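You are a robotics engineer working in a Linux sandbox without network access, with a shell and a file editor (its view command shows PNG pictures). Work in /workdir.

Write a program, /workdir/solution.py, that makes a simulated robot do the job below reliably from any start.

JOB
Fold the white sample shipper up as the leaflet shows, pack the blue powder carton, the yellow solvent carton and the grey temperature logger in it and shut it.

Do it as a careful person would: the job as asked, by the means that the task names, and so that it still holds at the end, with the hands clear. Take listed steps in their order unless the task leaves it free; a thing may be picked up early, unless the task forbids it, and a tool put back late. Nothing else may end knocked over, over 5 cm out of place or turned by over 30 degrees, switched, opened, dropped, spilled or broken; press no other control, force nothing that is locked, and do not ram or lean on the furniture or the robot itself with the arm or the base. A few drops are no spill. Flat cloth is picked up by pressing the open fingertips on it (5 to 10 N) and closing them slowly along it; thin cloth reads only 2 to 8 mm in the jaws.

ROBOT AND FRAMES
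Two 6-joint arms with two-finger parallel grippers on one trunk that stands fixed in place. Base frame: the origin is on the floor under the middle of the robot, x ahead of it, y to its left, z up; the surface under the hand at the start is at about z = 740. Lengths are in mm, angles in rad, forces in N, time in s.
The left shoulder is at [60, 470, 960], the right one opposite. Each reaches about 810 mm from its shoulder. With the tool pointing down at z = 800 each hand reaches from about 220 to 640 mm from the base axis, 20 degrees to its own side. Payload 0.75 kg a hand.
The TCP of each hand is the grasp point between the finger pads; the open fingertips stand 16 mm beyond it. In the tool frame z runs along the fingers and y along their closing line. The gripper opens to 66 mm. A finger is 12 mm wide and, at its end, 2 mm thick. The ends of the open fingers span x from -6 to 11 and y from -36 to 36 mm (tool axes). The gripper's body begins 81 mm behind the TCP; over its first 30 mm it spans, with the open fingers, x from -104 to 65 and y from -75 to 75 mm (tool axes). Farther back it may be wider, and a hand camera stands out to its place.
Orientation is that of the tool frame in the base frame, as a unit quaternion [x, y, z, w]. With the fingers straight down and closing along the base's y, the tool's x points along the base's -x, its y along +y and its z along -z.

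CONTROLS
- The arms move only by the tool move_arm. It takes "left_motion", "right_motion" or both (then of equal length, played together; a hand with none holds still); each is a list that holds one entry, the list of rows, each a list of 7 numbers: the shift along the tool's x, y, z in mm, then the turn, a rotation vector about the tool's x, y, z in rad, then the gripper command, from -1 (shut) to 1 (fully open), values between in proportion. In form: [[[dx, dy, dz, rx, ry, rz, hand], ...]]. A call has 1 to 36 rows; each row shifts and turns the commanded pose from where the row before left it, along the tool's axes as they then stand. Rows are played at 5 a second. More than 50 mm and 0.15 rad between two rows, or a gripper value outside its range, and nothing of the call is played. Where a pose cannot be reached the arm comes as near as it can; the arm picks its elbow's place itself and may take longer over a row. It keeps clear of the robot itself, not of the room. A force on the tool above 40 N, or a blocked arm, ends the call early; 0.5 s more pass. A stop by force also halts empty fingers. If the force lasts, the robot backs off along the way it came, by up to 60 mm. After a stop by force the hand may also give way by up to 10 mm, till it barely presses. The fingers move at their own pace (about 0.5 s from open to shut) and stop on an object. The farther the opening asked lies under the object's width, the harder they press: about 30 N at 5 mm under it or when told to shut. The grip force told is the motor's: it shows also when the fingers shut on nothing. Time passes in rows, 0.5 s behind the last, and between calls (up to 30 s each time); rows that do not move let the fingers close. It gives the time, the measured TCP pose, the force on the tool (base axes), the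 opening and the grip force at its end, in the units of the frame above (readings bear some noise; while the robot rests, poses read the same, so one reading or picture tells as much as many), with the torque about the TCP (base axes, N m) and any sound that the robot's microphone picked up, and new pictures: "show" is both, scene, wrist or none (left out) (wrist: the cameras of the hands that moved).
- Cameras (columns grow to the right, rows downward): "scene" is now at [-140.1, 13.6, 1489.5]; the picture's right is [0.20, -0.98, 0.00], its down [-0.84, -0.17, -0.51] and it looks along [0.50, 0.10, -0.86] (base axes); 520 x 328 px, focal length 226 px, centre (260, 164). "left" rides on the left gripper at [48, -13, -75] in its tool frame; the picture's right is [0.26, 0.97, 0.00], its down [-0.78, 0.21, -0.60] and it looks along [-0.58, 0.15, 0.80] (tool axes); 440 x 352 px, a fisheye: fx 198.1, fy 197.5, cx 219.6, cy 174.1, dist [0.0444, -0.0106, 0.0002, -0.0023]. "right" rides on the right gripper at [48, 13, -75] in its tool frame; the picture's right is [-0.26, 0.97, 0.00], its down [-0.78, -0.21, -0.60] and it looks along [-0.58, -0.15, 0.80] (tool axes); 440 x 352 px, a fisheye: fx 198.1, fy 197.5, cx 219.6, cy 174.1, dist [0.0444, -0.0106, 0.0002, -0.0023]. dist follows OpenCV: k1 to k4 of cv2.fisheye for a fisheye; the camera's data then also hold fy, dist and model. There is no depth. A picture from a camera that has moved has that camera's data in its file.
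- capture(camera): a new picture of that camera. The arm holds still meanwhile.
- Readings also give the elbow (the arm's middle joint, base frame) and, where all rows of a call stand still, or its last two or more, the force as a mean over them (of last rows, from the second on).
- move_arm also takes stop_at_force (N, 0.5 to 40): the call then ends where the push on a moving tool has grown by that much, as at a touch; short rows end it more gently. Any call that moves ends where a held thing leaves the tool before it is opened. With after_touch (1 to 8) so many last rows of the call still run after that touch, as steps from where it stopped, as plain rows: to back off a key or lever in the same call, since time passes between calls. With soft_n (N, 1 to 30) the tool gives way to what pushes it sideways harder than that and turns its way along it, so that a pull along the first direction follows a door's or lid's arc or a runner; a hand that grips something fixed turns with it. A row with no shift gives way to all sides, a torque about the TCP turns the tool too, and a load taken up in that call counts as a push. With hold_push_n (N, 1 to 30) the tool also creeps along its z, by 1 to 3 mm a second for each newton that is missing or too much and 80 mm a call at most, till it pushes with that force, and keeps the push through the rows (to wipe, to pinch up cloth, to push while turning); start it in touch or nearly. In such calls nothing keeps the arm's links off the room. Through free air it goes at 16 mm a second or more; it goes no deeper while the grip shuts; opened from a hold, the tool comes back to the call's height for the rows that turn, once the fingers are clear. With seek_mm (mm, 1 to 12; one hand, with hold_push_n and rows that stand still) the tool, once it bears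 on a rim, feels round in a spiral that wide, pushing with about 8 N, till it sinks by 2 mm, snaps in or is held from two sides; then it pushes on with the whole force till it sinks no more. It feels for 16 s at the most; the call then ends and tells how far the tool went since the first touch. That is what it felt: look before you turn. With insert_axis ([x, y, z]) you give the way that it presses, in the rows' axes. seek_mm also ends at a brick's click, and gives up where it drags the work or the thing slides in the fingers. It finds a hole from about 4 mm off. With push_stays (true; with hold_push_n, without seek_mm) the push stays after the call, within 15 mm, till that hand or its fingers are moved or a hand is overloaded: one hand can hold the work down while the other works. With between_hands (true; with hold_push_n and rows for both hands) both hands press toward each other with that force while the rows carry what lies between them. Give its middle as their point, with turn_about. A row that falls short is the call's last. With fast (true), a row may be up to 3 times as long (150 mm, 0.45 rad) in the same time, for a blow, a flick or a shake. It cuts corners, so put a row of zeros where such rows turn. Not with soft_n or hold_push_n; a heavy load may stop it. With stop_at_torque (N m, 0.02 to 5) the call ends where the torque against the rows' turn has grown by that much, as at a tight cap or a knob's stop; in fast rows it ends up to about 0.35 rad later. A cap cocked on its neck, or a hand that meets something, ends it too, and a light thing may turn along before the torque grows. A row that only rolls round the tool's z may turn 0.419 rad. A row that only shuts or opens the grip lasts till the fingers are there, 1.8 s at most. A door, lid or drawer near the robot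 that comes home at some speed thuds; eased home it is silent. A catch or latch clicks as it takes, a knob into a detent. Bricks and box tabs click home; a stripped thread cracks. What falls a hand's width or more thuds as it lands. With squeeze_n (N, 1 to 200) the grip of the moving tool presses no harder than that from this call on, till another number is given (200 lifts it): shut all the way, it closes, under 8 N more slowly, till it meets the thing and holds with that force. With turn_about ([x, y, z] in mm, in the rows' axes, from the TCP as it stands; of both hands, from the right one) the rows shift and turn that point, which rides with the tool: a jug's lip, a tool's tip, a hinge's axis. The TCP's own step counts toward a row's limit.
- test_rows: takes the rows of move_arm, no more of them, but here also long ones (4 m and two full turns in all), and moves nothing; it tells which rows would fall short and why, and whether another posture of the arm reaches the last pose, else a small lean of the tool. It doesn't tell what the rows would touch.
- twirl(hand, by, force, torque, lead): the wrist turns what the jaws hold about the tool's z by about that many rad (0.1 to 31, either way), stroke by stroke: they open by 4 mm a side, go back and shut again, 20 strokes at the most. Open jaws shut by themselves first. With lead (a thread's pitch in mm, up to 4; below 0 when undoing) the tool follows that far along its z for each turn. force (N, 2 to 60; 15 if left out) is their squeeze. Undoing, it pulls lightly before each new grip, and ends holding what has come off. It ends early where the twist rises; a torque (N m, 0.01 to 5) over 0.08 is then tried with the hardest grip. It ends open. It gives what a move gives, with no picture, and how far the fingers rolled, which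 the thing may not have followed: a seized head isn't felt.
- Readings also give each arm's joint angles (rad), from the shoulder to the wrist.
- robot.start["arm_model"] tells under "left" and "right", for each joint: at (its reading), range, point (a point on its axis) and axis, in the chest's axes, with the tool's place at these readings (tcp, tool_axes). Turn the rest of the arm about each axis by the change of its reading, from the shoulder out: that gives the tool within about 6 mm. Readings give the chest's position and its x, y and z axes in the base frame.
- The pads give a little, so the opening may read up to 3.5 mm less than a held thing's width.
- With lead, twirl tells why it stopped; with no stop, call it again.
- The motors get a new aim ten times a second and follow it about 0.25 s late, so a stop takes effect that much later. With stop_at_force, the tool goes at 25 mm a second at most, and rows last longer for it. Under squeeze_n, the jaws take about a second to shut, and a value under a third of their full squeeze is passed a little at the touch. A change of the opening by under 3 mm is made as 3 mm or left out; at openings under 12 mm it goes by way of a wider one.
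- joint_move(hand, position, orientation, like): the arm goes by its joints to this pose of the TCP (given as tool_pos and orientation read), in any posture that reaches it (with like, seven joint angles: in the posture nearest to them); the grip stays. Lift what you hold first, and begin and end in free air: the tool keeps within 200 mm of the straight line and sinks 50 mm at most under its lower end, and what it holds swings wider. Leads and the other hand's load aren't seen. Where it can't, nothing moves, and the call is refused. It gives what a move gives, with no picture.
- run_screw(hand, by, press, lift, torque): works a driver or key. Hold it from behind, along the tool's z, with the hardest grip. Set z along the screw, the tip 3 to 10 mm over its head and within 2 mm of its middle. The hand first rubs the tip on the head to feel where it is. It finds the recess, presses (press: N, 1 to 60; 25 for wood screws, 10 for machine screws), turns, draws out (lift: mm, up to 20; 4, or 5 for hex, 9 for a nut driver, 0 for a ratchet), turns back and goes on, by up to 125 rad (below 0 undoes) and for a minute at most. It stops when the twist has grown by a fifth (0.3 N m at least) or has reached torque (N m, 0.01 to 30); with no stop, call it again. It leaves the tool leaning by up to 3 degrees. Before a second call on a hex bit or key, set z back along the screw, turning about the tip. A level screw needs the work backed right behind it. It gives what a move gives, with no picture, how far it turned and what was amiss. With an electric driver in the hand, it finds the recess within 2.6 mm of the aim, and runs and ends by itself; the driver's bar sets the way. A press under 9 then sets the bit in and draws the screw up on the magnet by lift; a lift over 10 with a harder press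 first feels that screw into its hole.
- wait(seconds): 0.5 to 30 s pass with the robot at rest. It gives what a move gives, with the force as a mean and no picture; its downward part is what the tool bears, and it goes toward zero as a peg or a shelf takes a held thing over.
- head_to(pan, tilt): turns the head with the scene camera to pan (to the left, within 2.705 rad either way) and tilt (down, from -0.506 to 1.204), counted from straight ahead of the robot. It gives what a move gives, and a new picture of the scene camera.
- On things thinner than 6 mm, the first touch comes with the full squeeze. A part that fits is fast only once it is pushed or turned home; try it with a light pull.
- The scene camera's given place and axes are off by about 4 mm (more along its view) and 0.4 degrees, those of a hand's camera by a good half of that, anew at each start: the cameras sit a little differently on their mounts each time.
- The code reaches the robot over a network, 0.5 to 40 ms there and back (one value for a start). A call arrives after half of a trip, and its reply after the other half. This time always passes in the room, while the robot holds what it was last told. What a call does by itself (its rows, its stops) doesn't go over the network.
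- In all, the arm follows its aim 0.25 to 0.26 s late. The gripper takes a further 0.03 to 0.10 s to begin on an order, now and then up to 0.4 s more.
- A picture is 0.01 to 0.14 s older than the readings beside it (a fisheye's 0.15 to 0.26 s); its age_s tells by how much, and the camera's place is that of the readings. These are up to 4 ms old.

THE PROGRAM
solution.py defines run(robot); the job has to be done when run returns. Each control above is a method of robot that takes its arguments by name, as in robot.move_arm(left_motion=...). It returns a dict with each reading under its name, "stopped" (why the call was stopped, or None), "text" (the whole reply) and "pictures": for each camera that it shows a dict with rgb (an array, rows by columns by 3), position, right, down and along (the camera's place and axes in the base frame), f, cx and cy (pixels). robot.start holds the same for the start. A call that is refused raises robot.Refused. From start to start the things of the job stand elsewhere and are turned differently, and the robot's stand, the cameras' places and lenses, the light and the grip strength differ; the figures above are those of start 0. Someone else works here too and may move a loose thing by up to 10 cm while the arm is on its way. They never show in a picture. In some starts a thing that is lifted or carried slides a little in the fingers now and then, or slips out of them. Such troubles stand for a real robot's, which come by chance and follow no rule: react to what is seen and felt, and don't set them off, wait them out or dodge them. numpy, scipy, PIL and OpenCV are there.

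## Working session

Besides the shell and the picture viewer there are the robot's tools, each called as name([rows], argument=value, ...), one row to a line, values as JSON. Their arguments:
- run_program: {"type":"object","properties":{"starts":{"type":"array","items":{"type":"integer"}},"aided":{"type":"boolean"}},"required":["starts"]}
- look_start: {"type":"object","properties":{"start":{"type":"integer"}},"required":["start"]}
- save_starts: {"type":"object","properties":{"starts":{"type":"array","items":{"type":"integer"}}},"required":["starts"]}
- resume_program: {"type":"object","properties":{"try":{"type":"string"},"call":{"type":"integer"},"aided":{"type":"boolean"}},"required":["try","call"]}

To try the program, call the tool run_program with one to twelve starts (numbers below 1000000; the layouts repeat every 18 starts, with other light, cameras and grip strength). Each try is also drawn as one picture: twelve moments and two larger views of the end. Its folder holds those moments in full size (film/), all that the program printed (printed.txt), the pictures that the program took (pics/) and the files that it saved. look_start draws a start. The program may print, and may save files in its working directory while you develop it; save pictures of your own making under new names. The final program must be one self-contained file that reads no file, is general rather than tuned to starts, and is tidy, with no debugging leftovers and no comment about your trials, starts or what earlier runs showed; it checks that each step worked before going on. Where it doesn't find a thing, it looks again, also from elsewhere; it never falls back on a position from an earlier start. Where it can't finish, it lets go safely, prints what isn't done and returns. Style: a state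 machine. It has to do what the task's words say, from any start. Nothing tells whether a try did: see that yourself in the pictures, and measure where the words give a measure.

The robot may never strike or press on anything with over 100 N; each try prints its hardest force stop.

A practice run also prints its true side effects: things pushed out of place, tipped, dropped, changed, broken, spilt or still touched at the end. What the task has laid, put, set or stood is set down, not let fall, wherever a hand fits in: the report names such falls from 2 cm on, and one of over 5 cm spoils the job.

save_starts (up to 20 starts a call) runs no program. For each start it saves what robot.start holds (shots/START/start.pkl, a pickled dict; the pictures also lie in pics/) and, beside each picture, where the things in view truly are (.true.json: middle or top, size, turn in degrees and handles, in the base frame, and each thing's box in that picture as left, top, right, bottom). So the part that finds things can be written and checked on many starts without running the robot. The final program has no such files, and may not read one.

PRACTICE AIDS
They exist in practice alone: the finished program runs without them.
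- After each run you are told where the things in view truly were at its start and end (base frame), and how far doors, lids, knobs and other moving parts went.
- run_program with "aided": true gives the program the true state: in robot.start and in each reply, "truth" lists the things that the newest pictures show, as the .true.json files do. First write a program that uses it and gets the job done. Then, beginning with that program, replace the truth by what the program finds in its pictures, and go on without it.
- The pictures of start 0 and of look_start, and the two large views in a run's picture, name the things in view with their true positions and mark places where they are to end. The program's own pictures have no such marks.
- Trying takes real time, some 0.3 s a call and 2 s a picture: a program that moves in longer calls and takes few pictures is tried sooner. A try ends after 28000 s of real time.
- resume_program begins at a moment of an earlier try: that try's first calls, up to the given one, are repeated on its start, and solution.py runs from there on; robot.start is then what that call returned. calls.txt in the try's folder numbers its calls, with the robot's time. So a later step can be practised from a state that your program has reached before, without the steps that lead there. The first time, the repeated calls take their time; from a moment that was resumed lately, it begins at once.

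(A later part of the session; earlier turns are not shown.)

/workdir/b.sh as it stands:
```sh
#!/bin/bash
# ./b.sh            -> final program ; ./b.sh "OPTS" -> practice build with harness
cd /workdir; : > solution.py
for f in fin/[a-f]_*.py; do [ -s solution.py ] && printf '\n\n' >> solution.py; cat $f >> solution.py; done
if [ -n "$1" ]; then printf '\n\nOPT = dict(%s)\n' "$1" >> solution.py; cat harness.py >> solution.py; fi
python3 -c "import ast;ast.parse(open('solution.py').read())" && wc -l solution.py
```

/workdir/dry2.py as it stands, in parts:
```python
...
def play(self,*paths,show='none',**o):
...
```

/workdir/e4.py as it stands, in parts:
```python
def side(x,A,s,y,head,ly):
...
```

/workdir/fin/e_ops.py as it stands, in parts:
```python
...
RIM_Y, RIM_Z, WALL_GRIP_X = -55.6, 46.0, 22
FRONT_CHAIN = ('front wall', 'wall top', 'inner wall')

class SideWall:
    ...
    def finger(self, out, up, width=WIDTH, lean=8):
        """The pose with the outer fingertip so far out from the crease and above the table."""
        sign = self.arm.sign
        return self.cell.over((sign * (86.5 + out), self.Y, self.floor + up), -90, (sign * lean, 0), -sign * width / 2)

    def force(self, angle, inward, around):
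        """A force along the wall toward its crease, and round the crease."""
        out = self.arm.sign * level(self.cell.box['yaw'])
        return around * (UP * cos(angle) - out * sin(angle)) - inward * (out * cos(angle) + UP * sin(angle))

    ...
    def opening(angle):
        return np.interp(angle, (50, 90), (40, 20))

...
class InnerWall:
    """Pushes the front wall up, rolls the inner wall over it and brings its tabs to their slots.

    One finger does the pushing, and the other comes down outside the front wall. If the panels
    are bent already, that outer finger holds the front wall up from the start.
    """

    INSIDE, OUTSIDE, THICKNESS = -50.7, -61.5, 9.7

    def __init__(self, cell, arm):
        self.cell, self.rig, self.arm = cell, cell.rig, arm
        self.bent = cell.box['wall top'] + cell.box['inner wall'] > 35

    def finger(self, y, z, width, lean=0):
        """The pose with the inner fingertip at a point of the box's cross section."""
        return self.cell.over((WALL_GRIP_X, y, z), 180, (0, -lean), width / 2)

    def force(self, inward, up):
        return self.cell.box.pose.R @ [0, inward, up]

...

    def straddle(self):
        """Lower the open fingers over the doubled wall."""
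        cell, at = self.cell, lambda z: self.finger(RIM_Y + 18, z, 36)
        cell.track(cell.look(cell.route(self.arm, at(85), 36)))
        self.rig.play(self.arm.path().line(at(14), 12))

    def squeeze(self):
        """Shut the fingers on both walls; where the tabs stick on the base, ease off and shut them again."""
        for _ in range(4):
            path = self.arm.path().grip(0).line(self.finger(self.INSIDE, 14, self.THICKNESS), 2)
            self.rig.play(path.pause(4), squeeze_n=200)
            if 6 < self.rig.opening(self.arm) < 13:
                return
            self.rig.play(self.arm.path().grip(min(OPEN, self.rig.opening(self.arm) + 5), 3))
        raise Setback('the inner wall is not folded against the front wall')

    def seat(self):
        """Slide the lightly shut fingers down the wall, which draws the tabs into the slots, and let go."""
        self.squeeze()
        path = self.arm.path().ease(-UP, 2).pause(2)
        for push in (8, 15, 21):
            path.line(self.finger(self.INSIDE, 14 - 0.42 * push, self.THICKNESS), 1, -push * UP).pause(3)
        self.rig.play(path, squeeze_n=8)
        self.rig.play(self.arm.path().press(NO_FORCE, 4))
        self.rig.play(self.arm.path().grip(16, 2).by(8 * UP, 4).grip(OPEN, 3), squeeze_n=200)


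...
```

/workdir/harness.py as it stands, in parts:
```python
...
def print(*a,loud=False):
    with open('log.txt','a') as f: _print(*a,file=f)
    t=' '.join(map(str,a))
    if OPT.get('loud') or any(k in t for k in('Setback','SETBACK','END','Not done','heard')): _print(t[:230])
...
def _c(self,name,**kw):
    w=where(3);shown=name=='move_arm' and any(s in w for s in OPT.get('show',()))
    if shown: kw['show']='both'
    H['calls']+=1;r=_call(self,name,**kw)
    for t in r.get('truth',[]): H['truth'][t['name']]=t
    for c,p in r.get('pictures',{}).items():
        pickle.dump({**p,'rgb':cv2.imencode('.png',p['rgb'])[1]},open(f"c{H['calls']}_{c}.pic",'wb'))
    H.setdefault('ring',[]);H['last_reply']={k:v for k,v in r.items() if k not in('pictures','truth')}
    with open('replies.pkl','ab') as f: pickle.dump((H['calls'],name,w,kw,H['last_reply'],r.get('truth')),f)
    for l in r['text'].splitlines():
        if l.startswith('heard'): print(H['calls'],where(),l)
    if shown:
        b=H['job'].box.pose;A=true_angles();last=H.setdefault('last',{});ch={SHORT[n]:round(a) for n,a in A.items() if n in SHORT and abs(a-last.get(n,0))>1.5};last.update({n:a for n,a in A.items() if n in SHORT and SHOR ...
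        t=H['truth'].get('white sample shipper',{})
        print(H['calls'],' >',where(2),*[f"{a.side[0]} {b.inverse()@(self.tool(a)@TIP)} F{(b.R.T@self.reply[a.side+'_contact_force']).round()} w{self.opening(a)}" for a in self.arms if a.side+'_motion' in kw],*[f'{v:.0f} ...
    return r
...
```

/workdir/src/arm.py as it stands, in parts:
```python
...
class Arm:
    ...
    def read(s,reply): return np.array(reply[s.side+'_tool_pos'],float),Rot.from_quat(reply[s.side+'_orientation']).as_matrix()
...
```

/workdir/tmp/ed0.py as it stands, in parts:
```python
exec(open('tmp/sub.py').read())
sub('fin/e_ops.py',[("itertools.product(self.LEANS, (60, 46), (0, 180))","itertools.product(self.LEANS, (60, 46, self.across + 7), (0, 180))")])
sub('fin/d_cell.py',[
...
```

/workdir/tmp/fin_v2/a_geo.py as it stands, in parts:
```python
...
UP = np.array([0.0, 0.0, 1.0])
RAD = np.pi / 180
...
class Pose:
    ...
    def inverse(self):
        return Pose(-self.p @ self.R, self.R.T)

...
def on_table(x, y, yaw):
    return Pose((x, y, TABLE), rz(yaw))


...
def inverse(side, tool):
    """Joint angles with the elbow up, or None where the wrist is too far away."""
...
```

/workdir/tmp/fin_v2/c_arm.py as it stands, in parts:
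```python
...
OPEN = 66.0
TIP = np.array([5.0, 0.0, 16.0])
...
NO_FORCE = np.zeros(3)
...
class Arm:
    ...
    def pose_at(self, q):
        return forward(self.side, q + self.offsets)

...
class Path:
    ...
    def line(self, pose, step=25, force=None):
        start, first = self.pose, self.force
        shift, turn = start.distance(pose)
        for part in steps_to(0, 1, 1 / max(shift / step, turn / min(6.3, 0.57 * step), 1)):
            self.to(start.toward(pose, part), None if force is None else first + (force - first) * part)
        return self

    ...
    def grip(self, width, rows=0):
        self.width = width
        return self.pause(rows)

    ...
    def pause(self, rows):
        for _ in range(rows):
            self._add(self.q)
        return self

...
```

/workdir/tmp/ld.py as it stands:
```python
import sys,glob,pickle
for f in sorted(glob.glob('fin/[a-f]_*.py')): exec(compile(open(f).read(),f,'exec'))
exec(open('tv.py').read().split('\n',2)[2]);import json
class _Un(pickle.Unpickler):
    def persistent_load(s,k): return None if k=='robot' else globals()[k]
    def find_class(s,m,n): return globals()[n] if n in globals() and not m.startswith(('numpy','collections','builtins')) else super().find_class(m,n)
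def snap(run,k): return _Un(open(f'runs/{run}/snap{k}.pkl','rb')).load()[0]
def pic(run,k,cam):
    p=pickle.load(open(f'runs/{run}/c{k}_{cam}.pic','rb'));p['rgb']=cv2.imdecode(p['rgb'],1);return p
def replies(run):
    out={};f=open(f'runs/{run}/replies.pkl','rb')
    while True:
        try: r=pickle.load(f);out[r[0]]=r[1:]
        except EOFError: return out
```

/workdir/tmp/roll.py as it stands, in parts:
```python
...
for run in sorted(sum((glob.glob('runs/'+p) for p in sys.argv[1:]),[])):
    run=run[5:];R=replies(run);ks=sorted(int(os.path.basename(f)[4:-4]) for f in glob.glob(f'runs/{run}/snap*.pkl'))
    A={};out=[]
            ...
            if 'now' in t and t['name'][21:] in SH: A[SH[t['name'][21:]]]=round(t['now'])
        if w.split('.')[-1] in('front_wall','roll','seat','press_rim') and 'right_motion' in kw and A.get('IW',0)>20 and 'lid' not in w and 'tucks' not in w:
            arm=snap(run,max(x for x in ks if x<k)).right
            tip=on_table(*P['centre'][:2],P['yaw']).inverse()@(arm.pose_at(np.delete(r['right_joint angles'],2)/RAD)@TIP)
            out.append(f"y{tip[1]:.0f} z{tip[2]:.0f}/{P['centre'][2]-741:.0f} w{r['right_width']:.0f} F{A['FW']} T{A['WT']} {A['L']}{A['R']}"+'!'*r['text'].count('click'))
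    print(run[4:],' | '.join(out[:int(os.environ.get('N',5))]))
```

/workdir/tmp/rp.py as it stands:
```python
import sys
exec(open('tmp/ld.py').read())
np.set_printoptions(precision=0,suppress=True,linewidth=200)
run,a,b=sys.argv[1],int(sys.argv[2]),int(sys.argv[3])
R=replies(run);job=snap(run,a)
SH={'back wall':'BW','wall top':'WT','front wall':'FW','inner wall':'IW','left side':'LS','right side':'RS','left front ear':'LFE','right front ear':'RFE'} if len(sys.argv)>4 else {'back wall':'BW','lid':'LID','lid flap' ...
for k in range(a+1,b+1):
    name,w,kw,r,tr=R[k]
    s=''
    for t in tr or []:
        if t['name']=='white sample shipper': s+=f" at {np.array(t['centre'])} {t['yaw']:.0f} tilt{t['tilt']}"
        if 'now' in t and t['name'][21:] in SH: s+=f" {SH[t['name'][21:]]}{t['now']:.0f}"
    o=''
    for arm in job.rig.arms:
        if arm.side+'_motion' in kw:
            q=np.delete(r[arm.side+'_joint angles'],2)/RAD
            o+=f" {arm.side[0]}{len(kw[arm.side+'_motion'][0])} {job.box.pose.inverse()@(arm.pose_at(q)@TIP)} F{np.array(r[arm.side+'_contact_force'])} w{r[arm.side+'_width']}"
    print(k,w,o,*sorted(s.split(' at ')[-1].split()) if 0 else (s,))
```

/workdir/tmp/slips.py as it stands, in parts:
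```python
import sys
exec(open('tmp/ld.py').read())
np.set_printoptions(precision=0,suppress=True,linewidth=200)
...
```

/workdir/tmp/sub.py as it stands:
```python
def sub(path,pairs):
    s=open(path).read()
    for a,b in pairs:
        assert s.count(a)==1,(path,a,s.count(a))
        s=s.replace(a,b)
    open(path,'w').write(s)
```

```bash
cd /workdir && grep -n "class FrontWall\|class InnerWall\|def roll" tmp/fin_v2/*.py; awk '/^class InnerWall|^class FrontWall|^class FrontChain/,/^class Pinch/' tmp/fin_v2/e_ops.py; grep -n -A28 "def front_wall" tmp/fin_v2/f_job.py; for s in 10 12 16 20 23 24 25 27 32; do k=$(grep -m1 "FRONT_WALL" runs/053_start$s/log.txt | awk '{print $2}'); echo "-- $s"; python3 tmp/rp.py 053_start$s $k $((k+20)) f | grep -E "roll|seat|squeeze|turn_in" | sed -n 2,4p | cut -c1-150; done
```

```text
tmp/fin_v2/e_ops.py:103:class InnerWall:
class InnerWall:
    """Pushes the front wall up, rolls the inner wall over it and brings its tabs to their slots.

    One finger does the pushing; the other comes down outside the front wall.
    """

    def __init__(self, cell, arm):
        self.cell, self.rig, self.arm = cell, cell.rig, arm

    def finger(self, y, z, width, lean=0):
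        """The pose with the inner fingertip at a point of the box's cross section."""
        return self.cell.over((WALL_GRIP_X, y, z), 180, (0, -lean), width / 2)

    def force(self, inward, up):
        return self.cell.box.pose.R @ [0, inward, up]

    def stand_up(self):
        """A path that gets under the three panels and stands them upright."""
        def under(angle, width, lean):
            reach = np.interp(angle, (0, 40), (86, 79))
            return self.finger(-63 - reach * cos(angle), 1 + reach * sin(angle), width, lean)

        cell = self.cell
        cell.track(cell.look(cell.route(self.arm, self.finger(-180, 70, 0, 25), 0)))
        start = max(3, min(cell.box['front wall'], 50) - 14)
        path = self.arm.path().line(self.finger(-180, 25, 0, 25)).line(under(start, 0, 25), 10)
        for angle in steps_to(start, 88, 7):
            width, lean = np.interp(angle, (55, 88), (0, 46)), np.interp(angle, (35, 88), (25, 0))
            path.grip(width).line(under(angle, width, lean), force=1.5 * self.force(sin(angle), cos(angle)))
        return path.grip(OPEN)

    def lay_over(self, path):
        """Go on with a path till the inner wall lies level."""
        for angle in range(0, 91, 15):
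            y, z = -60 + angle / 45 + 35 * sin(angle) - 1.5 * cos(angle), 44.4 + 35 * cos(angle) + 1.5 * sin(angle)
            path.line(self.finger(y, z, OPEN), force=3 * self.force(cos(angle), -sin(angle)))
        return path

    def turn_in(self, path):
        """Go on with a path till the inner wall hangs in the tray, and squeeze it against the front wall."""
        for angle in range(10, 51, 10):
            y, z = -52.5 + 36 * cos(angle) + 1.5 * sin(angle), 44.4 - 36 * sin(angle) + 1.5 * cos(angle)
            width = min(OPEN, y + np.interp(angle, (0, 30, 50), (88, 90, 74)))
            path.grip(width).line(self.finger(y, z, width), force=-5 * self.force(sin(angle), cos(angle)))
        self.rig.play(path.grip(38).line(self.finger(-28, 10, 38), 3, self.force(-2, -4)).pause(2))
        path = self.arm.path().grip(30).line(self.finger(-32, 12, 30), force=NO_FORCE)
        self.rig.play(path.grip(0).line(self.finger(-50.7, 15, 9.7), 2).pause(4))
        if not 6 < self.rig.opening(self.arm) < 13:
            raise Setback('the inner wall is not folded against the front wall')

    def seat(self):
        """Slide the lightly shut fingers down the wall, which draws the tabs into the slots."""
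        path = self.arm.path().ease(-UP, 2).pause(2)
        for push in (8, 15, 21):
            path.line(self.finger(-50.7, 15 - 0.45 * push, 9.7), 1.1, -push * UP).pause(3)
        self.rig.play(path, squeeze_n=8)
        self.rig.play(self.arm.path().press(NO_FORCE, 4))

    def work(self):
        self.turn_in(self.lay_over(self.stand_up()))
        self.seat()
        self.rig.play(self.arm.path().grip(16, 2).by(8 * UP, 4).grip(OPEN, 3), squeeze_n=200)


class Pinch:
228:    def front_wall(self):
229-        if self.rig.clicks or self.box['front wall'] > 72:
230-            self.box.expect(ROLLED, 3)
231-            return State.LOCK
232-        down = lambda: sum(self.box[hinge] for hinge in FRONT_CHAIN) < 12
233-        self.slide(*FRONT_WALL_STATION, slack=1 if down() else 3)
234-        if down():
235-            self.rock()
236-        if down():
237-            raise Setback('the front wall stays down')
238-        self.hold_down(self.left, (-10, 47), -120, (0, 38))
239-        InnerWall(self, self.right).work()
240-        self.lift_off(self.right, self.left)
241-        self.box.expect(ROLLED, 3)
242-        self.withdraw()
243-        if not self.rig.clicks:
244-            self.inspect([{}], WALL_GUESSES)
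245-        return State.FRONT_WALL
246-
247-    def press_rim(self, x):
248-        """Press on the top of the front wall, which drives the tabs home."""
249-        arm, at = self.right, lambda z: self.over((x, RIM_Y + 1, z), 90)
250-        self.track(self.look(self.route(arm, at(RIM_Z + 45), 0)))
251-        path = arm.path().line(at(RIM_Z + 12)).line(at(RIM_Z + 3), 3)
252-        for push in (6, 12, 20):
253-            path.line(at(RIM_Z + 3 - push / 6), force=-push * UP).pause(2)
254-        self.rig.play(path)
255-        self.lift_off(arm)
256-
-- 10
166 front_wall.work.turn_in  r10 [ 23. -65.  11.] F[ 5.  6. -8.] w8.3  at [383.  26. 742.] 0 tilt0 IW108 FW90 BW1 WT72 RFE90 LFE90 RS90 LS88
167 front_wall.work.seat  r23 [ 21. -64.   3.] F[ 5.  6. 22.] w9.0  at [383.  26. 741.] 0 tilt0 FW90 IW100 BW1 WT80 RFE90 LFE90 RS90 LS89
168 front_wall.work.seat  r4 [ 21. -64.   3.] F[-14. -14.   3.] w9.0  at [383.  26. 741.] 0 tilt0 FW90 IW100 BW1 WT80 RFE90 LFE90 RS90 LS89
-- 12
226 front_wall.work.turn_in  r10 [ 26. -57.  14.] F[15. 20. -8.] w8.0  at [383.  32. 742.] -1 tilt0 BW1 IW110 FW90 WT71 RFE90 RS88 LFE90 LS88
227 front_wall.work.seat  r23 [ 23. -59.   3.] F[-7. -6. 17.] w9.1  at [382.  32. 741.] -2 tilt0 FW90 IW100 BW1 WT81 RFE90 LFE90 RS89 LS89
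228 front_wall.work.seat  r4 [ 22. -58.   3.] F[-12. -14.   3.] w9.1  at [382.  32. 741.] -2 tilt0 FW90 IW100 BW1 WT81 RFE90 LFE90 RS89 LS89
-- 16
173 front_wall.work.turn_in  r10 [ 26. -62.  18.] F[14. 19. -6.] w15.6  at [385.  21. 744.] -1 tilt3 BW3 IW90 FW89 WT78 RFE90 RS90 LFE90 LS90
-- 20
164 front_wall.work.turn_in  r10 [ 31. -66.  14.] F[15. 21. -9.] w8.3  at [389.  25. 743.] 0 tilt2 BW2 IW107 FW90 RFE90 WT73 RS90 LFE90 LS90
165 front_wall.work.seat  r23 [ 28. -67.   3.] F[-5. -4. 17.] w9.1  at [388.  24. 741.] 0 tilt0 BW1 FW90 IW99 RFE90 WT81 RS90 LFE90 LS90
166 front_wall.work.seat  r4 [ 28. -68.   2.] F[-11. -13.   2.] w9.0  at [388.  24. 741.] 0 tilt0 BW1 FW90 IW99 RFE90 WT81 RS90 LFE90 LS90
-- 23
185 front_wall.work.turn_in  r10 [ 27. -66.  16.] F[12. 17. -6.] w8.4  at [379.  22. 744.] -1 tilt2 BW2 IW105 FW90 WT76 RFE90 RS89 LFE90 LS90
186 front_wall.work.seat  r23 [ 25. -69.   3.] F[-2. -1. 19.] w9.1  at [378.  21. 741.] -2 tilt0 BW1 FW90 IW99 RFE90 WT81 RS89 LFE90 LS90
187 front_wall.work.seat  r4 [ 24. -67.   3.] F[2. 3. 6.] w9.1  at [378.  21. 741.] -2 tilt0 BW1 FW90 IW99 RFE90 WT81 RS89 LFE90 LS90
-- 24
146 front_wall.work.turn_in  r10 [ 28. -64.  14.] F[17. 19. -6.] w8.1  at [387.  27. 741.] 3 tilt0 BW1 IW108 RFE90 FW90 WT72 RS88 LFE90 LS88
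147 front_wall.work.seat  r23 [ 25. -65.   3.] F[ 8.  9. 19.] w9.3  at [387.  26. 741.] 3 tilt0 BW1 FW90 IW99 RFE90 WT81 RS89 LFE90 LS89
148 front_wall.work.seat  r4 [ 24. -65.   3.] F[-7. -8.  4.] w9.0  at [387.  26. 741.] 3 tilt0 BW1 FW90 IW99 RFE90 WT81 RS89 LFE90 LS89
-- 25
165 front_wall.work.turn_in  r10 [ 25. -62.  13.] F[13. 19. -8.] w8.2  at [380.  30. 741.] 0 tilt0 BW1 IW109 FW90 RFE90 WT71 RS89 LFE90 LS89
166 front_wall.work.seat  r23 [ 21. -62.   3.] F[-2. -0. 18.] w9.2  at [380.  29. 741.] 0 tilt0 BW1 FW90 IW100 RFE90 WT80 RS89 LFE90 LS89
167 front_wall.work.seat  r4 [ 21. -62.   3.] F[-3. -1.  6.] w9.0  at [380.  29. 741.] 0 tilt0 BW1 FW90 IW100 RFE90 WT80 RS89 LFE90 LS89
-- 27
180 front_wall.work.turn_in  r10 [ 21. -73.   9.] F[15. 19. -4.] w8.4  at [384.  21. 744.] 0 tilt2 FW90 IW110 BW3 RFE90 WT70 LFE90 RS90 LS90
181 front_wall.work.seat  r23 [ 19. -73.   3.] F[-6. -8. 19.] w8.9  at [384.  20. 741.] 0 tilt0 FW90 IW101 BW1 RFE90 WT79 RS90 LFE90 LS90
182 front_wall.work.seat  r4 [ 19. -73.   3.] F[-3. -4.  5.] w8.9  at [384.  20. 741.] 0 tilt0 FW90 IW101 BW1 RFE90 WT79 RS90 LFE90 LS90
-- 32
176 front_wall.work.turn_in  r10 [ 28. -63.  16.] F[ 7. 10. -8.] w8.4  at [381.  30. 743.] 0 tilt2 BW2 IW109 FW90 WT71 RFE90 RS90 LFE90 LS89
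177 front_wall.work.seat  r23 [ 26. -64.   4.] F[-5. -4. 17.] w9.1  at [380.  30. 741.] 0 tilt0 FW90 IW99 BW1 RFE90 WT81 RS90 LFE90 LS89
178 front_wall.work.seat  r4 [ 26. -63.   4.] F[5. 6. 8.] w9.1  at [381.  30. 741.] 0 tilt0 FW90 IW99 BW1 RFE90 WT81 RS90 LFE90 LS89
```

```bash
cd /workdir && cat > tmp/ed.py <<'EOF'
exec(open('tmp/sub.py').read())
sub('fin/e_ops.py',[("""        self.rig.play(path.grip(38).line(self.finger(-28, 10, 38), 3, self.force(-2, -4)).pause(2))
        self.rig.play(self.arm.path().grip(30).line(self.finger(-32, 12, 30), force=NO_FORCE))
""","""        self.rig.play(path.grip(38).line(self.finger(-28, self.LOW, 38), 3, self.force(-2, -4)).pause(2))
"""),
("""    INSIDE, OUTSIDE, THICKNESS = -50.7, -61.5, 9.7
""","""    INSIDE, OUTSIDE, THICKNESS, LOW = -50.7, -61.5, 9.7, 8
"""),
("""        for _ in range(4):
            path = self.arm.path().grip(0).line(self.finger(self.INSIDE, 14, self.THICKNESS), 2)
            self.rig.play(path.pause(4), squeeze_n=200)
            if 6 < self.rig.opening(self.arm) < 13:
                return
            self.rig.play(self.arm.path().grip(min(OPEN, self.rig.opening(self.arm) + 5), 3))
""","""        for _ in range(6):
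            path = self.arm.path().grip(0).line(self.finger(self.INSIDE, self.LOW, self.THICKNESS), 2, -2 * UP)
            self.rig.play(path.pause(8), squeeze_n=200)
            if 6 < self.rig.opening(self.arm) < 10.3:
                return
            self.rig.play(self.arm.path().grip(min(OPEN, self.rig.opening(self.arm) + 6), 3))
"""),
("""14 - 0.42 * push""","""self.LOW - 0.2 * push""")])
EOF
python3 tmp/ed.py; cat > tmp/iw.py <<'EOF'
"""iw.py RUN : the calls of the roll, against the true box"""
import sys,glob,os
exec(open('tmp/ld.py').read())
SH={'wall top':'T','front wall':'F','inner wall':'I'}
for run in sorted(sum((glob.glob('runs/'+p) for p in sys.argv[1:]),[])):
    run=run[5:];R=replies(run);ks=sorted(int(os.path.basename(f)[4:-4]) for f in glob.glob(f'runs/{run}/snap*.pkl'))
    A={};out=[];P=None
    for k,(n,w,kw,r,tr) in R.items():
        for t in tr or []:
            if t['name']=='white sample shipper': P=t
            if 'now' in t and t['name'][21:] in SH: A[SH[t['name'][21:]]]=round(t['now'])
        last=w.split('.')[-1]
        if last in('roll','seat','press_rim','squeeze','straddle','turn_in','x') and 'right_motion' in kw and 'lid' not in w and 'tucks' not in w:
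            arm=snap(run,max(x for x in ks if x<k)).right;wd=r['right_width']
            T=on_table(*P['centre'][:2],P['yaw']).inverse()@arm.pose_at(np.delete(r['right_joint angles'],2)/RAD)
            a,b=sorted([T@(TIP+[0,s*wd/2,0]) for s in(1,-1)],key=lambda p:-p[1])
            out.append(f"{k}{last[:2]} ({a[1]:.0f},{a[2]:.0f})({b[1]:.0f},{b[2]:.0f}) w{wd:.1f} F{A['F']} T{A['T']} I{A['I']}"+(f" up{P['centre'][2]-741:.0f}" if P['centre'][2]>741 else '')+'!'*r['text'].count('click')+(' STOP' if r['stopped'] else ''))
    a=int(os.environ.get('A',0));print(run[4:],' | '.join(out[a:a+int(os.environ.get('N',8))]))
EOF
N=5 python3 tmp/iw.py '061_start1[012]*'; ./b.sh "resume='061_start108/snap160', setbacks=0, stop='LID'"
```

```text
start106 
start107 164ro (-25,12)(-63,12) w38.2 F90 T98 I47 | 165ro (-27,13)(-59,13) w31.1 F90 T97 I48 | 166sq (-45,17)(-57,17) w12.9 F89 T73 I99 up2 | 167se (-45,3)(-59,3) w13.7 F89 T71 I103 | 168se (-45,3)(-59,3) w13.7 F89 T71 I103
start108 173ro (-22,14)(-61,14) w38.4 F90 T98 I48 | 174ro (-25,18)(-54,18) w29.7 F88 T97 I46 up1 | 175sq (-36,22)(-53,22) w16.8 F88 T87 I75 up2 | 176sq (-34,22)(-56,21) w22.3 F88 T85 I72 | 177sq (-38,23)(-53,23) w15.0 F88 T84 I81 up1
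start109 169ro (-32,11)(-71,11) w38.5 F90 T98 I46 | 170ro (-34,14)(-65,14) w30.8 F89 T97 I49 up1 STOP | 185ro (-32,7)(-71,7) w38.4 F88 T97 I47 | 186ro (-34,6)(-66,6) w31.9 F88 T97 I51 up1 | 187sq (-50,11)(-64,11) w13.8 F89 T72 I100 up4
start111 194ro (-31,10)(-69,10) w38.5 F89 T98 I51 | 195ro (-31,14)(-62,14) w30.4 F88 T96 I51 | 196sq (-44,18)(-61,18) w16.3 F88 T81 I85 up2 | 197sq (-43,18)(-65,18) w21.9 F88 T80 I81 | 198sq (-47,20)(-61,19) w13.3 F89 T75 I95 up1
start112 171ro (-32,12)(-70,12) w38.2 F88 T98 I48 | 172ro (-32,15)(-63,15) w31.0 F88 T97 I48 up1 | 173sq (-55,16)(-64,16) w8.4 F90 T76 I105 | 174se (-54,3)(-63,3) w9.1 F90 T82 I99!! | 175se (-54,3)(-63,3) w8.9 F90 T82 I99
start116 220ro (-26,11)(-64,11) w38.0 F90 T98 I47 | 221ro (-28,11)(-59,11) w31.1 F90 T97 I50 up1 | 222sq (-44,18)(-58,18) w13.8 F89 T74 I97 up3 | 223sq (-40,18)(-60,18) w19.3 F88 T74 I88 | 224sq (-47,18)(-58,18) w11.7 F90 T70 I103 up1
start119 160ro (-32,9)(-70,9) w38.2 F88 T98 I54 | 161ro (-32,15)(-61,14) w29.5 F89 T97 I50 | 162sq (-48,18)(-60,18) w12.8 F89 T73 I98 up2 | 163se (-46,6)(-61,6) w14.5 F89 T72 I100 | 164se (-47,4)(-61,4) w14.2 F89 T72 I100
start121 189ro (-24,8)(-62,9) w37.8 F88 T97 I48 | 190ro (-27,9)(-58,9) w30.8 F88 T97 I51 up2 | 191sq (-49,10)(-57,10) w8.2 F90 T71 I110 up2 | 192se (-48,3)(-57,3) w9.0 F90 T80 I100 | 193se (-49,3)(-58,3) w9.0 F90 T80 I100
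start123 175ro (-21,8)(-59,9) w38.4 F90 T97 I47 | 176ro (-22,10)(-53,10) w31.0 F88 T97 I51 up2 | 177sq (-44,11)(-52,11) w8.4 F90 T71 I109 up2 | 178se (-44,8)(-52,8) w8.4 F90 T80 I100!! | 179se (-44,8)(-52,8) w8.4 F90 T80 I100
2165 solution.py
```

resume_program(try="061_start108", call=160, aided=true)

```text
start 108: the program ran to its end; ended at 597 s after 28 calls; force stops 0; side effects: none; picture: runs/062_start108/film.png
truly, at the start (base frame, mm): white sample shipper middle [362.0, 279.0, 741.0], turned 6.0 degrees; blue powder carton middle [318.0, -79.0, 755.0], turned 115.0 degrees; white sample shipper inside top [362.0, 281.0, 743.0], turned 6.0 degrees; yellow solvent carton middle [312.0, 22.0, 755.0], turned 53.0 degrees; grey temperature logger middle [233.0, -63.0, 749.0], turned 54.0 degrees; white sample shipper right back ear middle [462.0, 369.0, 741.0], turned to 0.0 degrees (shut 90.0, open 0.0); white sample shipper right side middle [470.0, 289.0, 741.0], turned to 0.0 degrees (shut 90.0, open 0.0); white sample shipper back wall middle [354.0, 359.0, 741.0], turned to -0.0 degrees (shut 90.0, open 0.0); white sample shipper inner wall middle [375.0, 149.0, 741.0], turned to 0.0 degrees (shut 90.0, open 0.0); white sample shipper right lid wing middle [444.0, 446.0, 741.0], turned to 0.0 degrees (shut 90.0, open 0.0); white sample shipper lid middle [347.0, 434.0, 741.0], turned to -0.0 degrees (shut 90.0, open 0.0); white sample shipper left front ear middle [263.0, 186.0, 741.0], turned to -0.0 degrees (shut 90.0, open 0.0); white sample shipper wall top middle [372.0, 174.0, 741.0], turned to -0.0 degrees (shut 90.0, open 0.0); white sample shipper right front ear middle [477.0, 207.0, 741.0], turned to -0.0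 degrees (shut 90.0, open 0.0); white sample shipper front wall middle [370.0, 199.0, 741.0], turned to -0.0 degrees (shut 90.0, open 0.0); white sample shipper left back ear middle [247.0, 348.0, 741.0], turned to 0.0 degrees (shut 90.0, open 0.0)
truly, at the end (base frame, mm): white sample shipper middle [379.0, 17.0, 742.0], turned -2.0 degrees; blue powder carton middle [315.0, -253.0, 755.0], turned -180.0 degrees; white sample shipper inside top [379.0, 19.0, 743.0], turned -2.0 degrees; yellow solvent carton middle [494.0, -256.0, 755.0], turned -1.0 degrees; grey temperature logger middle [404.0, -253.0, 749.0], turned 0.0 degrees; white sample shipper lid flap middle [386.0, 244.0, 742.0], turned to 0.6 degrees (shut 90.0, open 0.0); white sample shipper left lid wing middle [287.0, 179.0, 742.0], turned to 0.9 degrees (shut 90.0, open 0.0); white sample shipper lid middle [384.0, 174.0, 742.0], turned to -0.3 degrees (shut 90.0, open 0.0); white sample shipper right lid wing middle [482.0, 173.0, 742.0], turned to 0.6 degrees (shut 90.0, open 0.0); white sample shipper left back ear middle [319.0, 76.0, 764.0], turned to 86.5 degrees (shut 90.0, open 0.0); white sample shipper back wall middle [382.0, 98.0, 742.0], turned to 0.0 degrees (shut 90.0, open 0.0)
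truly, parts that move: white sample shipper right back ear turns from 90 (shut) to 0 (open) degrees: 0 at the start, -29.9 to 150.9 on the way, 87.2 at the end; white sample shipper right side turns from 90 (shut) to 0 (open) degrees: 0 at the start, 0 to 147.1 on the way, 89 at the end; white sample shipper back wall turns from 90 (shut) to 0 (open) degrees: -0 at the start, -1.9 to 2.3 on the way, 0 at the end; white sample shipper inner wall turns from 90 (shut) to 0 (open) degrees: 0 at the start, 0 to 110 on the way, 90.5 at the end; white sample shipper right lid wing turns from 90 (shut) to 0 (open) degrees: 0 at the start, 0 to 0.6 on the way, 0.6 at the end; white sample shipper lid turns from 90 (shut) to 0 (open) degrees: -0 at the start, -0.4 to 1.4 on the way, -0.3 at the end; white sample shipper left front ear turns from 90 (shut) to 0 (open) degrees: -0 at the start, -34.7 to 150.9 on the way, 89.5 at the end; white sample shipper wall top turns from 90 (shut) to 0 (open) degrees: -0 at the start, -0.5 to 97.7 on the way, 88.5 at the end
186 lock.press_rim heard: click, click
END t=597 real=510 at 379 17 -2 err -2 8 1 LBE86(+0) LS89(+0) RBE87(+0) IW90(+6) LFE90(-0) WT88(-6) RS89(+0) FW89(+1) RFE90(-0)
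```

```bash
cd /workdir && N=14 python3 tmp/iw.py '062_*'; ./b.sh "resume='061_start107/snap151', setbacks=0, stop='LID'"
```

```text
start108 173ro (-22,10)(-61,10) w38.9 F89 T98 I51 | 174sq (-45,9)(-53,9) w8.1 F90 T70 I110 | 175se (-44,4)(-53,3) w9.0 F90 T80 I101 | 176se (-43,3)(-52,3) w8.7 F90 T80 I101 up1 | 177se (-16,14)(-82,14) w66.0 F89 T79 I100 | 185pr (-48,91)(-48,91) w0.0 F89 T79 I100 | 186pr (-48,47)(-48,47) w0.0 F90 T88 I91 up1!!
2165 solution.py
```

resume_program(try="061_start107", call=151, aided=true)

```text
start 107: the program ran to its end; ended at 538 s after 19 calls; force stops 0; side effects: none; picture: runs/063_start107/film.png
truly, at the start (base frame, mm): white sample shipper middle [320.0, 231.0, 741.0], turned -84.0 degrees; blue powder carton middle [241.0, -142.0, 755.0], turned 34.0 degrees; white sample shipper inside top [322.0, 231.0, 743.0], turned -84.0 degrees; yellow solvent carton middle [456.0, -21.0, 755.0], turned 104.0 degrees; grey temperature logger middle [318.0, 14.0, 749.0], turned -83.0 degrees; white sample shipper right front ear middle [249.0, 115.0, 741.0], turned to -0.0 degrees (shut 90.0, open 0.0); white sample shipper right side middle [332.0, 123.0, 741.0], turned to 0.0 degrees (shut 90.0, open 0.0); white sample shipper right back ear middle [411.0, 132.0, 741.0], turned to 0.0 degrees (shut 90.0, open 0.0); white sample shipper left back ear middle [388.0, 347.0, 741.0], turned to 0.0 degrees (shut 90.0, open 0.0); white sample shipper left side middle [308.0, 338.0, 741.0], turned to 0.0 degrees (shut 90.0, open 0.0); white sample shipper back wall middle [400.0, 239.0, 741.0], turned to -0.0 degrees (shut 90.0, open 0.0); white sample shipper left lid wing middle [468.0, 345.0, 741.0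], turned to 0.0 degrees (shut 90.0, open 0.0); white sample shipper left front ear middle [226.0, 329.0, 741.0], turned to -0.0 degrees (shut 90.0, open 0.0); white sample shipper front wall middle [240.0, 222.0, 741.0], turned to -0.0 degrees (shut 90.0, open 0.0); white sample shipper wall top middle [215.0, 219.0, 741.0], turned to -0.0 degrees (shut 90.0, open 0.0); white sample shipper inner wall middle [191.0, 217.0, 741.0], turned to 0.0 degrees (shut 90.0, open 0.0)
truly, at the end (base frame, mm): white sample shipper middle [376.0, 29.0, 741.0], turned -1.0 degrees; blue powder carton middle [307.0, -244.0, 755.0], turned 0.0 degrees; white sample shipper inside top [376.0, 31.0, 743.0], turned -1.0 degrees; yellow solvent carton middle [398.0, -245.0, 755.0], turned -179.0 degrees; grey temperature logger middle [491.0, -245.0, 749.0], turned 0.0 degrees; white sample shipper lid flap middle [378.0, 257.0, 742.0], turned to 0.5 degrees (shut 90.0, open 0.0); white sample shipper left lid wing middle [280.0, 189.0, 742.0], turned to 0.8 degrees (shut 90.0, open 0.0); white sample shipper lid middle [378.0, 186.0, 742.0], turned to -0.2 degrees (shut 90.0, open 0.0); white sample shipper right lid wing middle [475.0, 187.0, 742.0], turned to 0.8 degrees (shut 90.0, open 0.0); white sample shipper left back ear middle [314.0, 87.0, 763.0], turned to 86.9 degrees (shut 90.0, open 0.0); white sample shipper back wall middle [377.0, 110.0, 742.0], turned to 0.2 degrees (shut 90.0, open 0.0)
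truly, parts that move: white sample shipper right front ear turns from 90 (shut) to 0 (open) degrees: -0 at the start, -42.7 to 152.2 on the way, 89.5 at the end; white sample shipper right side turns from 90 (shut) to 0 (open) degrees: 0 at the start, 0 to 150.1 on the way, 89.7 at the end; white sample shipper right back ear turns from 90 (shut) to 0 (open) degrees: 0 at the start, -42.6 to 151.2 on the way, 87.1 at the end; white sample shipper left back ear turns from 90 (shut) to 0 (open) degrees: 0 at the start, -27.9 to 149.8 on the way, 86.9 at the end; white sample shipper left side turns from 90 (shut) to 0 (open) degrees: 0 at the start, 0 to 146.5 on the way, 88.6 at the end; white sample shipper back wall turns from 90 (shut) to 0 (open) degrees: -0 at the start, -2 to 1.3 on the way, 0.2 at the end; white sample shipper left lid wing turns from 90 (shut) to 0 (open) degrees: 0 at the start, 0 to 0.9 on the way, 0.8 at the end; white sample shipper left front ear turns from 90 (shut) to 0 (open) degrees: -0 at the start, -27.9 to 150.1 on the way, 89.5 at the end
166 front_wall.seat heard: click, click
END t=538 real=465 at 376 29 -1 err 5 -0 1 RFE90(-0) LS89(+0) RS90(-1) LFE90(-0) LBE87(-0) RBE87(+0) FW89(+1) WT80(+2) IW98(-1)
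```

```bash
cd /workdir; N=3 python3 tmp/iw.py '063_*'; python3 - <<'EOF'
exec(open('tmp/ld.py').read())
import glob
for run,ks in (('061_start109',(168,169,170,171)),('061_start107',(220,221,222)),('061_start119',(230,231))):
    R=replies(run)
    for k in ks:
        n,w,kw,r,tr=R[k]
        print(run,k,w,r['left_tool_pos'],r['left_contact_force'],r['right_tool_pos'],r['right_width'],r['right_finger_force'],r['stopped'])
c=0
for f in sorted(glob.glob('runs/0[456]*/replies.pkl')):
    R=replies(f.split('/')[1])
    for k,(n,w,kw,r,tr) in R.items():
        if r['stopped']: print(f.split('/')[1],k,w,r['stopped'][:62])
EOF
```

```text
start107 164ro (-26,9)(-64,9) w38.4 F90 T98 I49 | 165sq (-50,9)(-58,9) w8.3 F90 T70 I110 | 166se (-50,3)(-59,3) w9.1 F90 T81 I100!!
061_start109 168 front_wall.roll.stand_up_flat [367.2, 89.4, 755.8] [0.5, 1.5, 24.7] [409.8, -156.5, 825.8] 0.0 17.7 None
061_start109 169 front_wall.roll [367.3, 89.2, 755.8] [-0.8, 1.1, 23.8] [405.8, -17.4, 766.4] 38.5 0.2 None
061_start109 170 front_wall.roll [367.2, 88.5, 756.1] [0.2, 0.7, 4.0] [404.3, -16.5, 769.6] 30.8 2.9 stopped in row 1 (right hand): the held thing left the tool; the commanded pose is now the measured one
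061_start109 171 recover.let_go.regain [367.4, 88.4, 756.4] [1.7, -0.3, 0.7] [400.4, -21.5, 824.3] 65.8 0.0 None
061_start107 220 front_wall.hold_down [364.6, 104.2, 757.0] [0.1, 1.1, 26.0] [287.3, -453.8, 993.3] 65.9 0.1 None
061_start107 221 front_wall.roll.stand_up_bent [364.6, 104.3, 757.0] [-0.8, -0.3, 22.7] [388.4, -82.1, 819.9] 57.0 0.1 None
061_start107 222 front_wall.roll [365.1, 104.4, 757.4] [-0.6, 2.2, 3.6] [396.0, -17.3, 778.6] 49.6 1.5 stopped in row 16 (right hand): the held thing left the tool; the commanded pose is now the measured one
061_start119 230 front_wall.roll [366.3, 94.5, 759.0] [-2.5, 2.7, 25.3] [401.0, -21.0, 761.1] 38.5 0.7 None
061_start119 231 front_wall.roll [366.6, 93.7, 759.4] [-0.7, 1.2, 5.1] [401.1, -20.2, 762.9] 28.8 27.5 stopped in row 1 (right hand): the held thing left the tool; the commanded pose is now the measured one
043_start1 272 front_wall stopped in row 6 (right hand): the force on the tool passed it
043_start10 95 sides.work.turn_over stopped in row 3 (right hand): the held thing left the tool; t
043_start12 201 front_wall stopped in row 6 (right hand): the force on the tool passed it
043_start16 95 sides.work.turn_over stopped in row 3 (right hand): the held thing left the tool; t
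044_start12 116 sides.work.turn_over stopped in row 3 (right hand): the held thing left the tool; t
045_start10 174 front_wall stopped in row 1 (right hand): the force on the tool passed it
045_start10 192 front_wall stopped in row 1 (right hand): the force on the tool passed it
045_start11 158 front_wall stopped in row 1 (right hand): the force on the tool passed it
045_start12 203 front_wall stopped in row 1 (right hand): the force on the tool passed it
045_start12 221 front_wall stopped in row 1 (right hand): the force on the tool passed it
045_start12 239 front_wall stopped in row 1 (right hand): the force on the tool passed it
045_start12 257 front_wall stopped in row 1 (right hand): the force on the tool passed it
045_start4 170 front_wall stopped in row 1 (right hand): the force on the tool passed it
047_start12 65 place.slide.stroke stopped in row 3 (left hand): the force on the tool passed its
050_start24 82 let_go.regain.settle stopped (right hand): the force on the tool passed its limit a
051_start17 217 front_wall.work.roll stopped in row 5 (right hand): the force on the tool passed it
053_start12 55 place.slide.stroke stopped in row 4 (left hand): the force on the tool passed its
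053_start27 117 front_ears.ears.fold stopped in row 24 (right hand): the force on the tool passed i
053_start32 45 place.slide.stroke stopped in row 3 (left hand): the force on the tool passed its
061_start107 222 front_wall.roll stopped in row 16 (right hand): the held thing left the tool; 
061_start107 357 front_wall.roll stopped in row 15 (right hand): the held thing left the tool; 
061_start108 312 front_wall.roll stopped in row 1 (right hand): the held thing left the tool; t
061_start109 170 front_wall.roll stopped in row 1 (right hand): the held thing left the tool; t
061_start111 40 place.slide.stroke stopped in row 3 (left hand): the force on the tool passed its
061_start116 164 front_ears.ears.fold stopped in row 25 (right hand): the force on the tool passed i
061_start119 231 front_wall.roll stopped in row 1 (right hand): the held thing left the tool; t
061_start119 300 front_wall.roll stopped in row 15 (right hand): the held thing left the tool; 
```

```bash
cd /workdir && cat tmp/call.py; python3 - <<'EOF'
exec(open('tmp/ld.py').read())
import glob,os
np.set_printoptions(precision=0,suppress=True,linewidth=200)
for run,k in (('053_start12',55),('053_start32',45),('061_start111',40),('053_start27',117),('061_start116',164)):
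    R=replies(run);ks=sorted(int(os.path.basename(f)[4:-4]) for f in glob.glob(f'runs/{run}/snap*.pkl'))
    job=snap(run,max(x for x in ks if x<k));print('--',run);P=None
    for j in range(k-4,k+1):
        n,w,kw,r,tr=R[j];s=''
        for t in tr or []:
            if t['name']=='white sample shipper': P=t
        if j<k-2: continue
        for t in tr or []:
            if 'now' in t and abs(t['now'])>2: s+=f" {t['name'][21:]}{t['now']:.0f}"
        B=on_table(*P['centre'][:2],P['yaw'])
        for arm in job.rig.arms:
            if arm.side+'_motion' in kw:
                T=arm.pose_at(np.delete(r[arm.side+'_joint angles'],2)/RAD)
                s+=f" | {arm.side[0]}{len(kw[arm.side+'_motion'][0])} {B.inverse()@(T@TIP)} F{np.array(r[arm.side+'_contact_force'])} w{r[arm.side+'_width']}"
        print(j,w[-14:],P['centre'],P['yaw'],s)
EOF
```

```text
"""call.py RUN snap K... : rows of a call in joint space, and the reply"""
import sys
exec(open('tmp/ld.py').read())
np.set_printoptions(precision=0,suppress=True,linewidth=200)
run=sys.argv[1];R=replies(run)
for k in map(int,sys.argv[2:]):
    name,w,kw,r,tr=R[k];print(k,w,{a:len(v[0]) for a,v in kw.items() if 'motion' in a},(r['stopped'] or '')[:40],'t',r['time_s'])
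    for s in('left','right'):
        print('  ',s,np.array(r[s+'_tool_pos']),'F',np.array(r[s+'_contact_force']),'q',np.delete(r[s+'_joint angles'],2)/RAD,'w',r[s+'_width'])
    print('  ',*[f"{np.array(t['centre'])} {t['yaw']:.0f} tilt {t['tilt']}" for t in tr or [] if t['name']=='white sample shipper'],*[f"{t['name'][21:]} {t['now']:.0f}" for t in tr or [] if 'now' in t and abs(t['now'])>5])
-- 053_start12
53 e.slide.stroke [438.0, -15.0, 741.0] -2.0  | l6 [-44. 112.   4.] F[-4.  5.  7.] w0.0 | r6 [ 36. -11.  10.] F[-8. -9.  7.] w0.0
54 e.slide.stroke [438.0, -15.0, 741.0] -2.0  | l3 [-44. 112.   3.] F[ 4. -2. 12.] w0.0 | r3 [ 36. -11.  10.] F[-6. -6. 12.] w0.0
55 e.slide.stroke [434.0, -17.0, 742.0] -7.0  | l12 [-43. 110.   6.] F[-0. -0.  1.] w0.0 | r12 [ 30. -16.  14.] F[-8. -9.  3.] w0.0
-- 053_start32
43 e.slide.stroke [413.0, -1.0, 741.0] -32.0  | l6 [-56.  94.   4.] F[-8.  9. 10.] w0.0 | r6 [62. -1.  4.] F[-5. -6.  7.] w0.0
44 e.slide.stroke [413.0, -1.0, 741.0] -32.0  | l3 [-55.  94.   3.] F[ 1. -1. 12.] w0.0 | r3 [62. -0.  4.] F[-1. -1.  9.] w0.0
45 e.slide.stroke [408.0, -2.0, 742.0] -36.0  | l9 [-53.  93.   6.] F[ 1. -2. -0.] w0.0 | r9 [63.  2.  8.] F[-7. -7.  3.] w0.0
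-- 061_start111
38 e.slide.stroke [480.0, 47.0, 741.0] 74.0  | l6 [ 46. 104.   3.] F[-2.  0.  7.] w0.0 | r6 [-52.  -6.   5.] F[ -9. -11.   7.] w0.0
39 e.slide.stroke [480.0, 48.0, 741.0] 74.0  | l3 [ 45. 103.   3.] F[ 2. -2. 11.] w0.0 | r3 [-53.  -7.   5.] F[-3. -2. 14.] w0.0
40 e.slide.stroke [480.0, 41.0, 742.0] 70.0  | l13 [ 45. 103.   5.] F[-1.  0.  1.] w0.0 | r13 [-55.  -6.  11.] F[ -9. -10.   4.] w0.0
-- 053_start27
115 ears.ears.take [381.0, -32.0, 741.0] 1.0  left front ear-24 left side89 right back ear-17 left back ear-24 | r15 [-108.  -84.   69.] F[-4. -8.  2.] w30.0
116 ears.ears.take [379.0, -32.0, 742.0] 0.0  left side88 back wall-3 right back ear-17 left back ear-24 | r12 [-89. -85.  33.] F[-11. -13.  18.] w1.9
117 ears.ears.fold [385.0, -29.0, 741.0] 2.0  left front ear94 left side95 right back ear-17 left back ear-24 | r26 [-59. -55.  30.] F[5. 6. 4.] w7.6
-- 061_start116
162 ears.ears.take [372.0, -35.0, 742.0] -3.0  left front ear-12 left side85 left back ear-12 right back ear-20 | r16 [-99. -83.  68.] F[-3. -6.  2.] w29.9
163 ears.ears.take [372.0, -35.0, 742.0] -3.0  lid2 left side86 back wall-3 left back ear-12 right back ear-20 | r11 [-88. -85.  32.] F[ -9. -15.  18.] w2.1
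164 ears.ears.fold [374.0, -33.0, 741.0] -3.0  left front ear94 left side95 left back ear-12 right back ear-20 | r26 [-54. -53.  28.] F[3. 5. 5.] w10.1
```

```bash
cd /workdir && cat > tmp/strokes.py <<'EOF'
import sys,glob,os
exec(open('tmp/ld.py').read())
out=[]
for run in sorted(sum((glob.glob('runs/'+p) for p in sys.argv[1:]),[])):
    run=run[5:];R=replies(run);ks=sorted(int(os.path.basename(f)[4:-4]) for f in glob.glob(f'runs/{run}/snap*.pkl'));P=None;S={}
    for k,(n,w,kw,r,tr) in R.items():
        for t in tr or []:
            if t['name']=='white sample shipper': P=t
        if w.endswith('stroke') and kw.get('squeeze_n') and k+1 in R:
            s=max(x for x in ks if x<k);job=S.get(s) or S.setdefault(s,snap(run,s));B=on_table(*P['centre'][:2],P['yaw'])
            for arm in job.rig.arms:
                p=B.inverse()@(arm.pose_at(np.delete(r[arm.side+'_joint angles'],2)/RAD)@TIP)
                nx=R[k+1][3];out.append((p[1],p[0],arm.side[0],bool(nx['stopped']) and arm.side in nx['stopped'],np.linalg.norm(nx[arm.side+'_contact_force']),P['centre'][0]))
print(len(out))
for y0,y1 in((50,68),(88,116)):
    print(*[f"{s}({x:.0f},{y:.0f}){f:.0f}{'STOP' if st else ''}" for y,x,s,st,f,_ in sorted(out) if y0<y<y1])
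EOF
python3 tmp/strokes.py '053_*' '061_*'
```

```text
308

l(-61,88)16 l(-65,89)13 l(-67,89)18 l(-64,89)20 l(-62,90)21 l(-67,90)19 l(-65,90)15 l(-58,90)15 l(-58,90)12 l(-70,91)21 l(-58,92)14 l(-60,92)16 l(-57,92)22 l(-58,93)19 l(-64,93)22 l(-60,93)19 l(-55,94)2STOP l(-66,94)15 l(-61,94)13 l(-57,95)19 l(-61,95)11 l(-59,96)20 l(-59,97)21 l(-59,98)19 l(-58,101)23 l(-54,102)19 l(-43,102)22 l(45,103)2STOP l(-57,103)20 l(39,105)21 l(-58,106)17 l(45,106)19 l(-52,107)21 l(-57,110)19 l(-32,110)13 l(-42,111)12 l(-37,111)20 l(45,111)18 l(-37,111)14 l(-27,111)14 l(-35,112)19 l(-44,112)1STOP l(-30,112)13 l(-41,112)18 l(-28,113)16 l(-39,114)20 l(-24,114)11 l(-35,114)12 l(-21,114)14 l(-28,115)12 l(-33,115)14 l(0,116)20 l(-6,116)19
```

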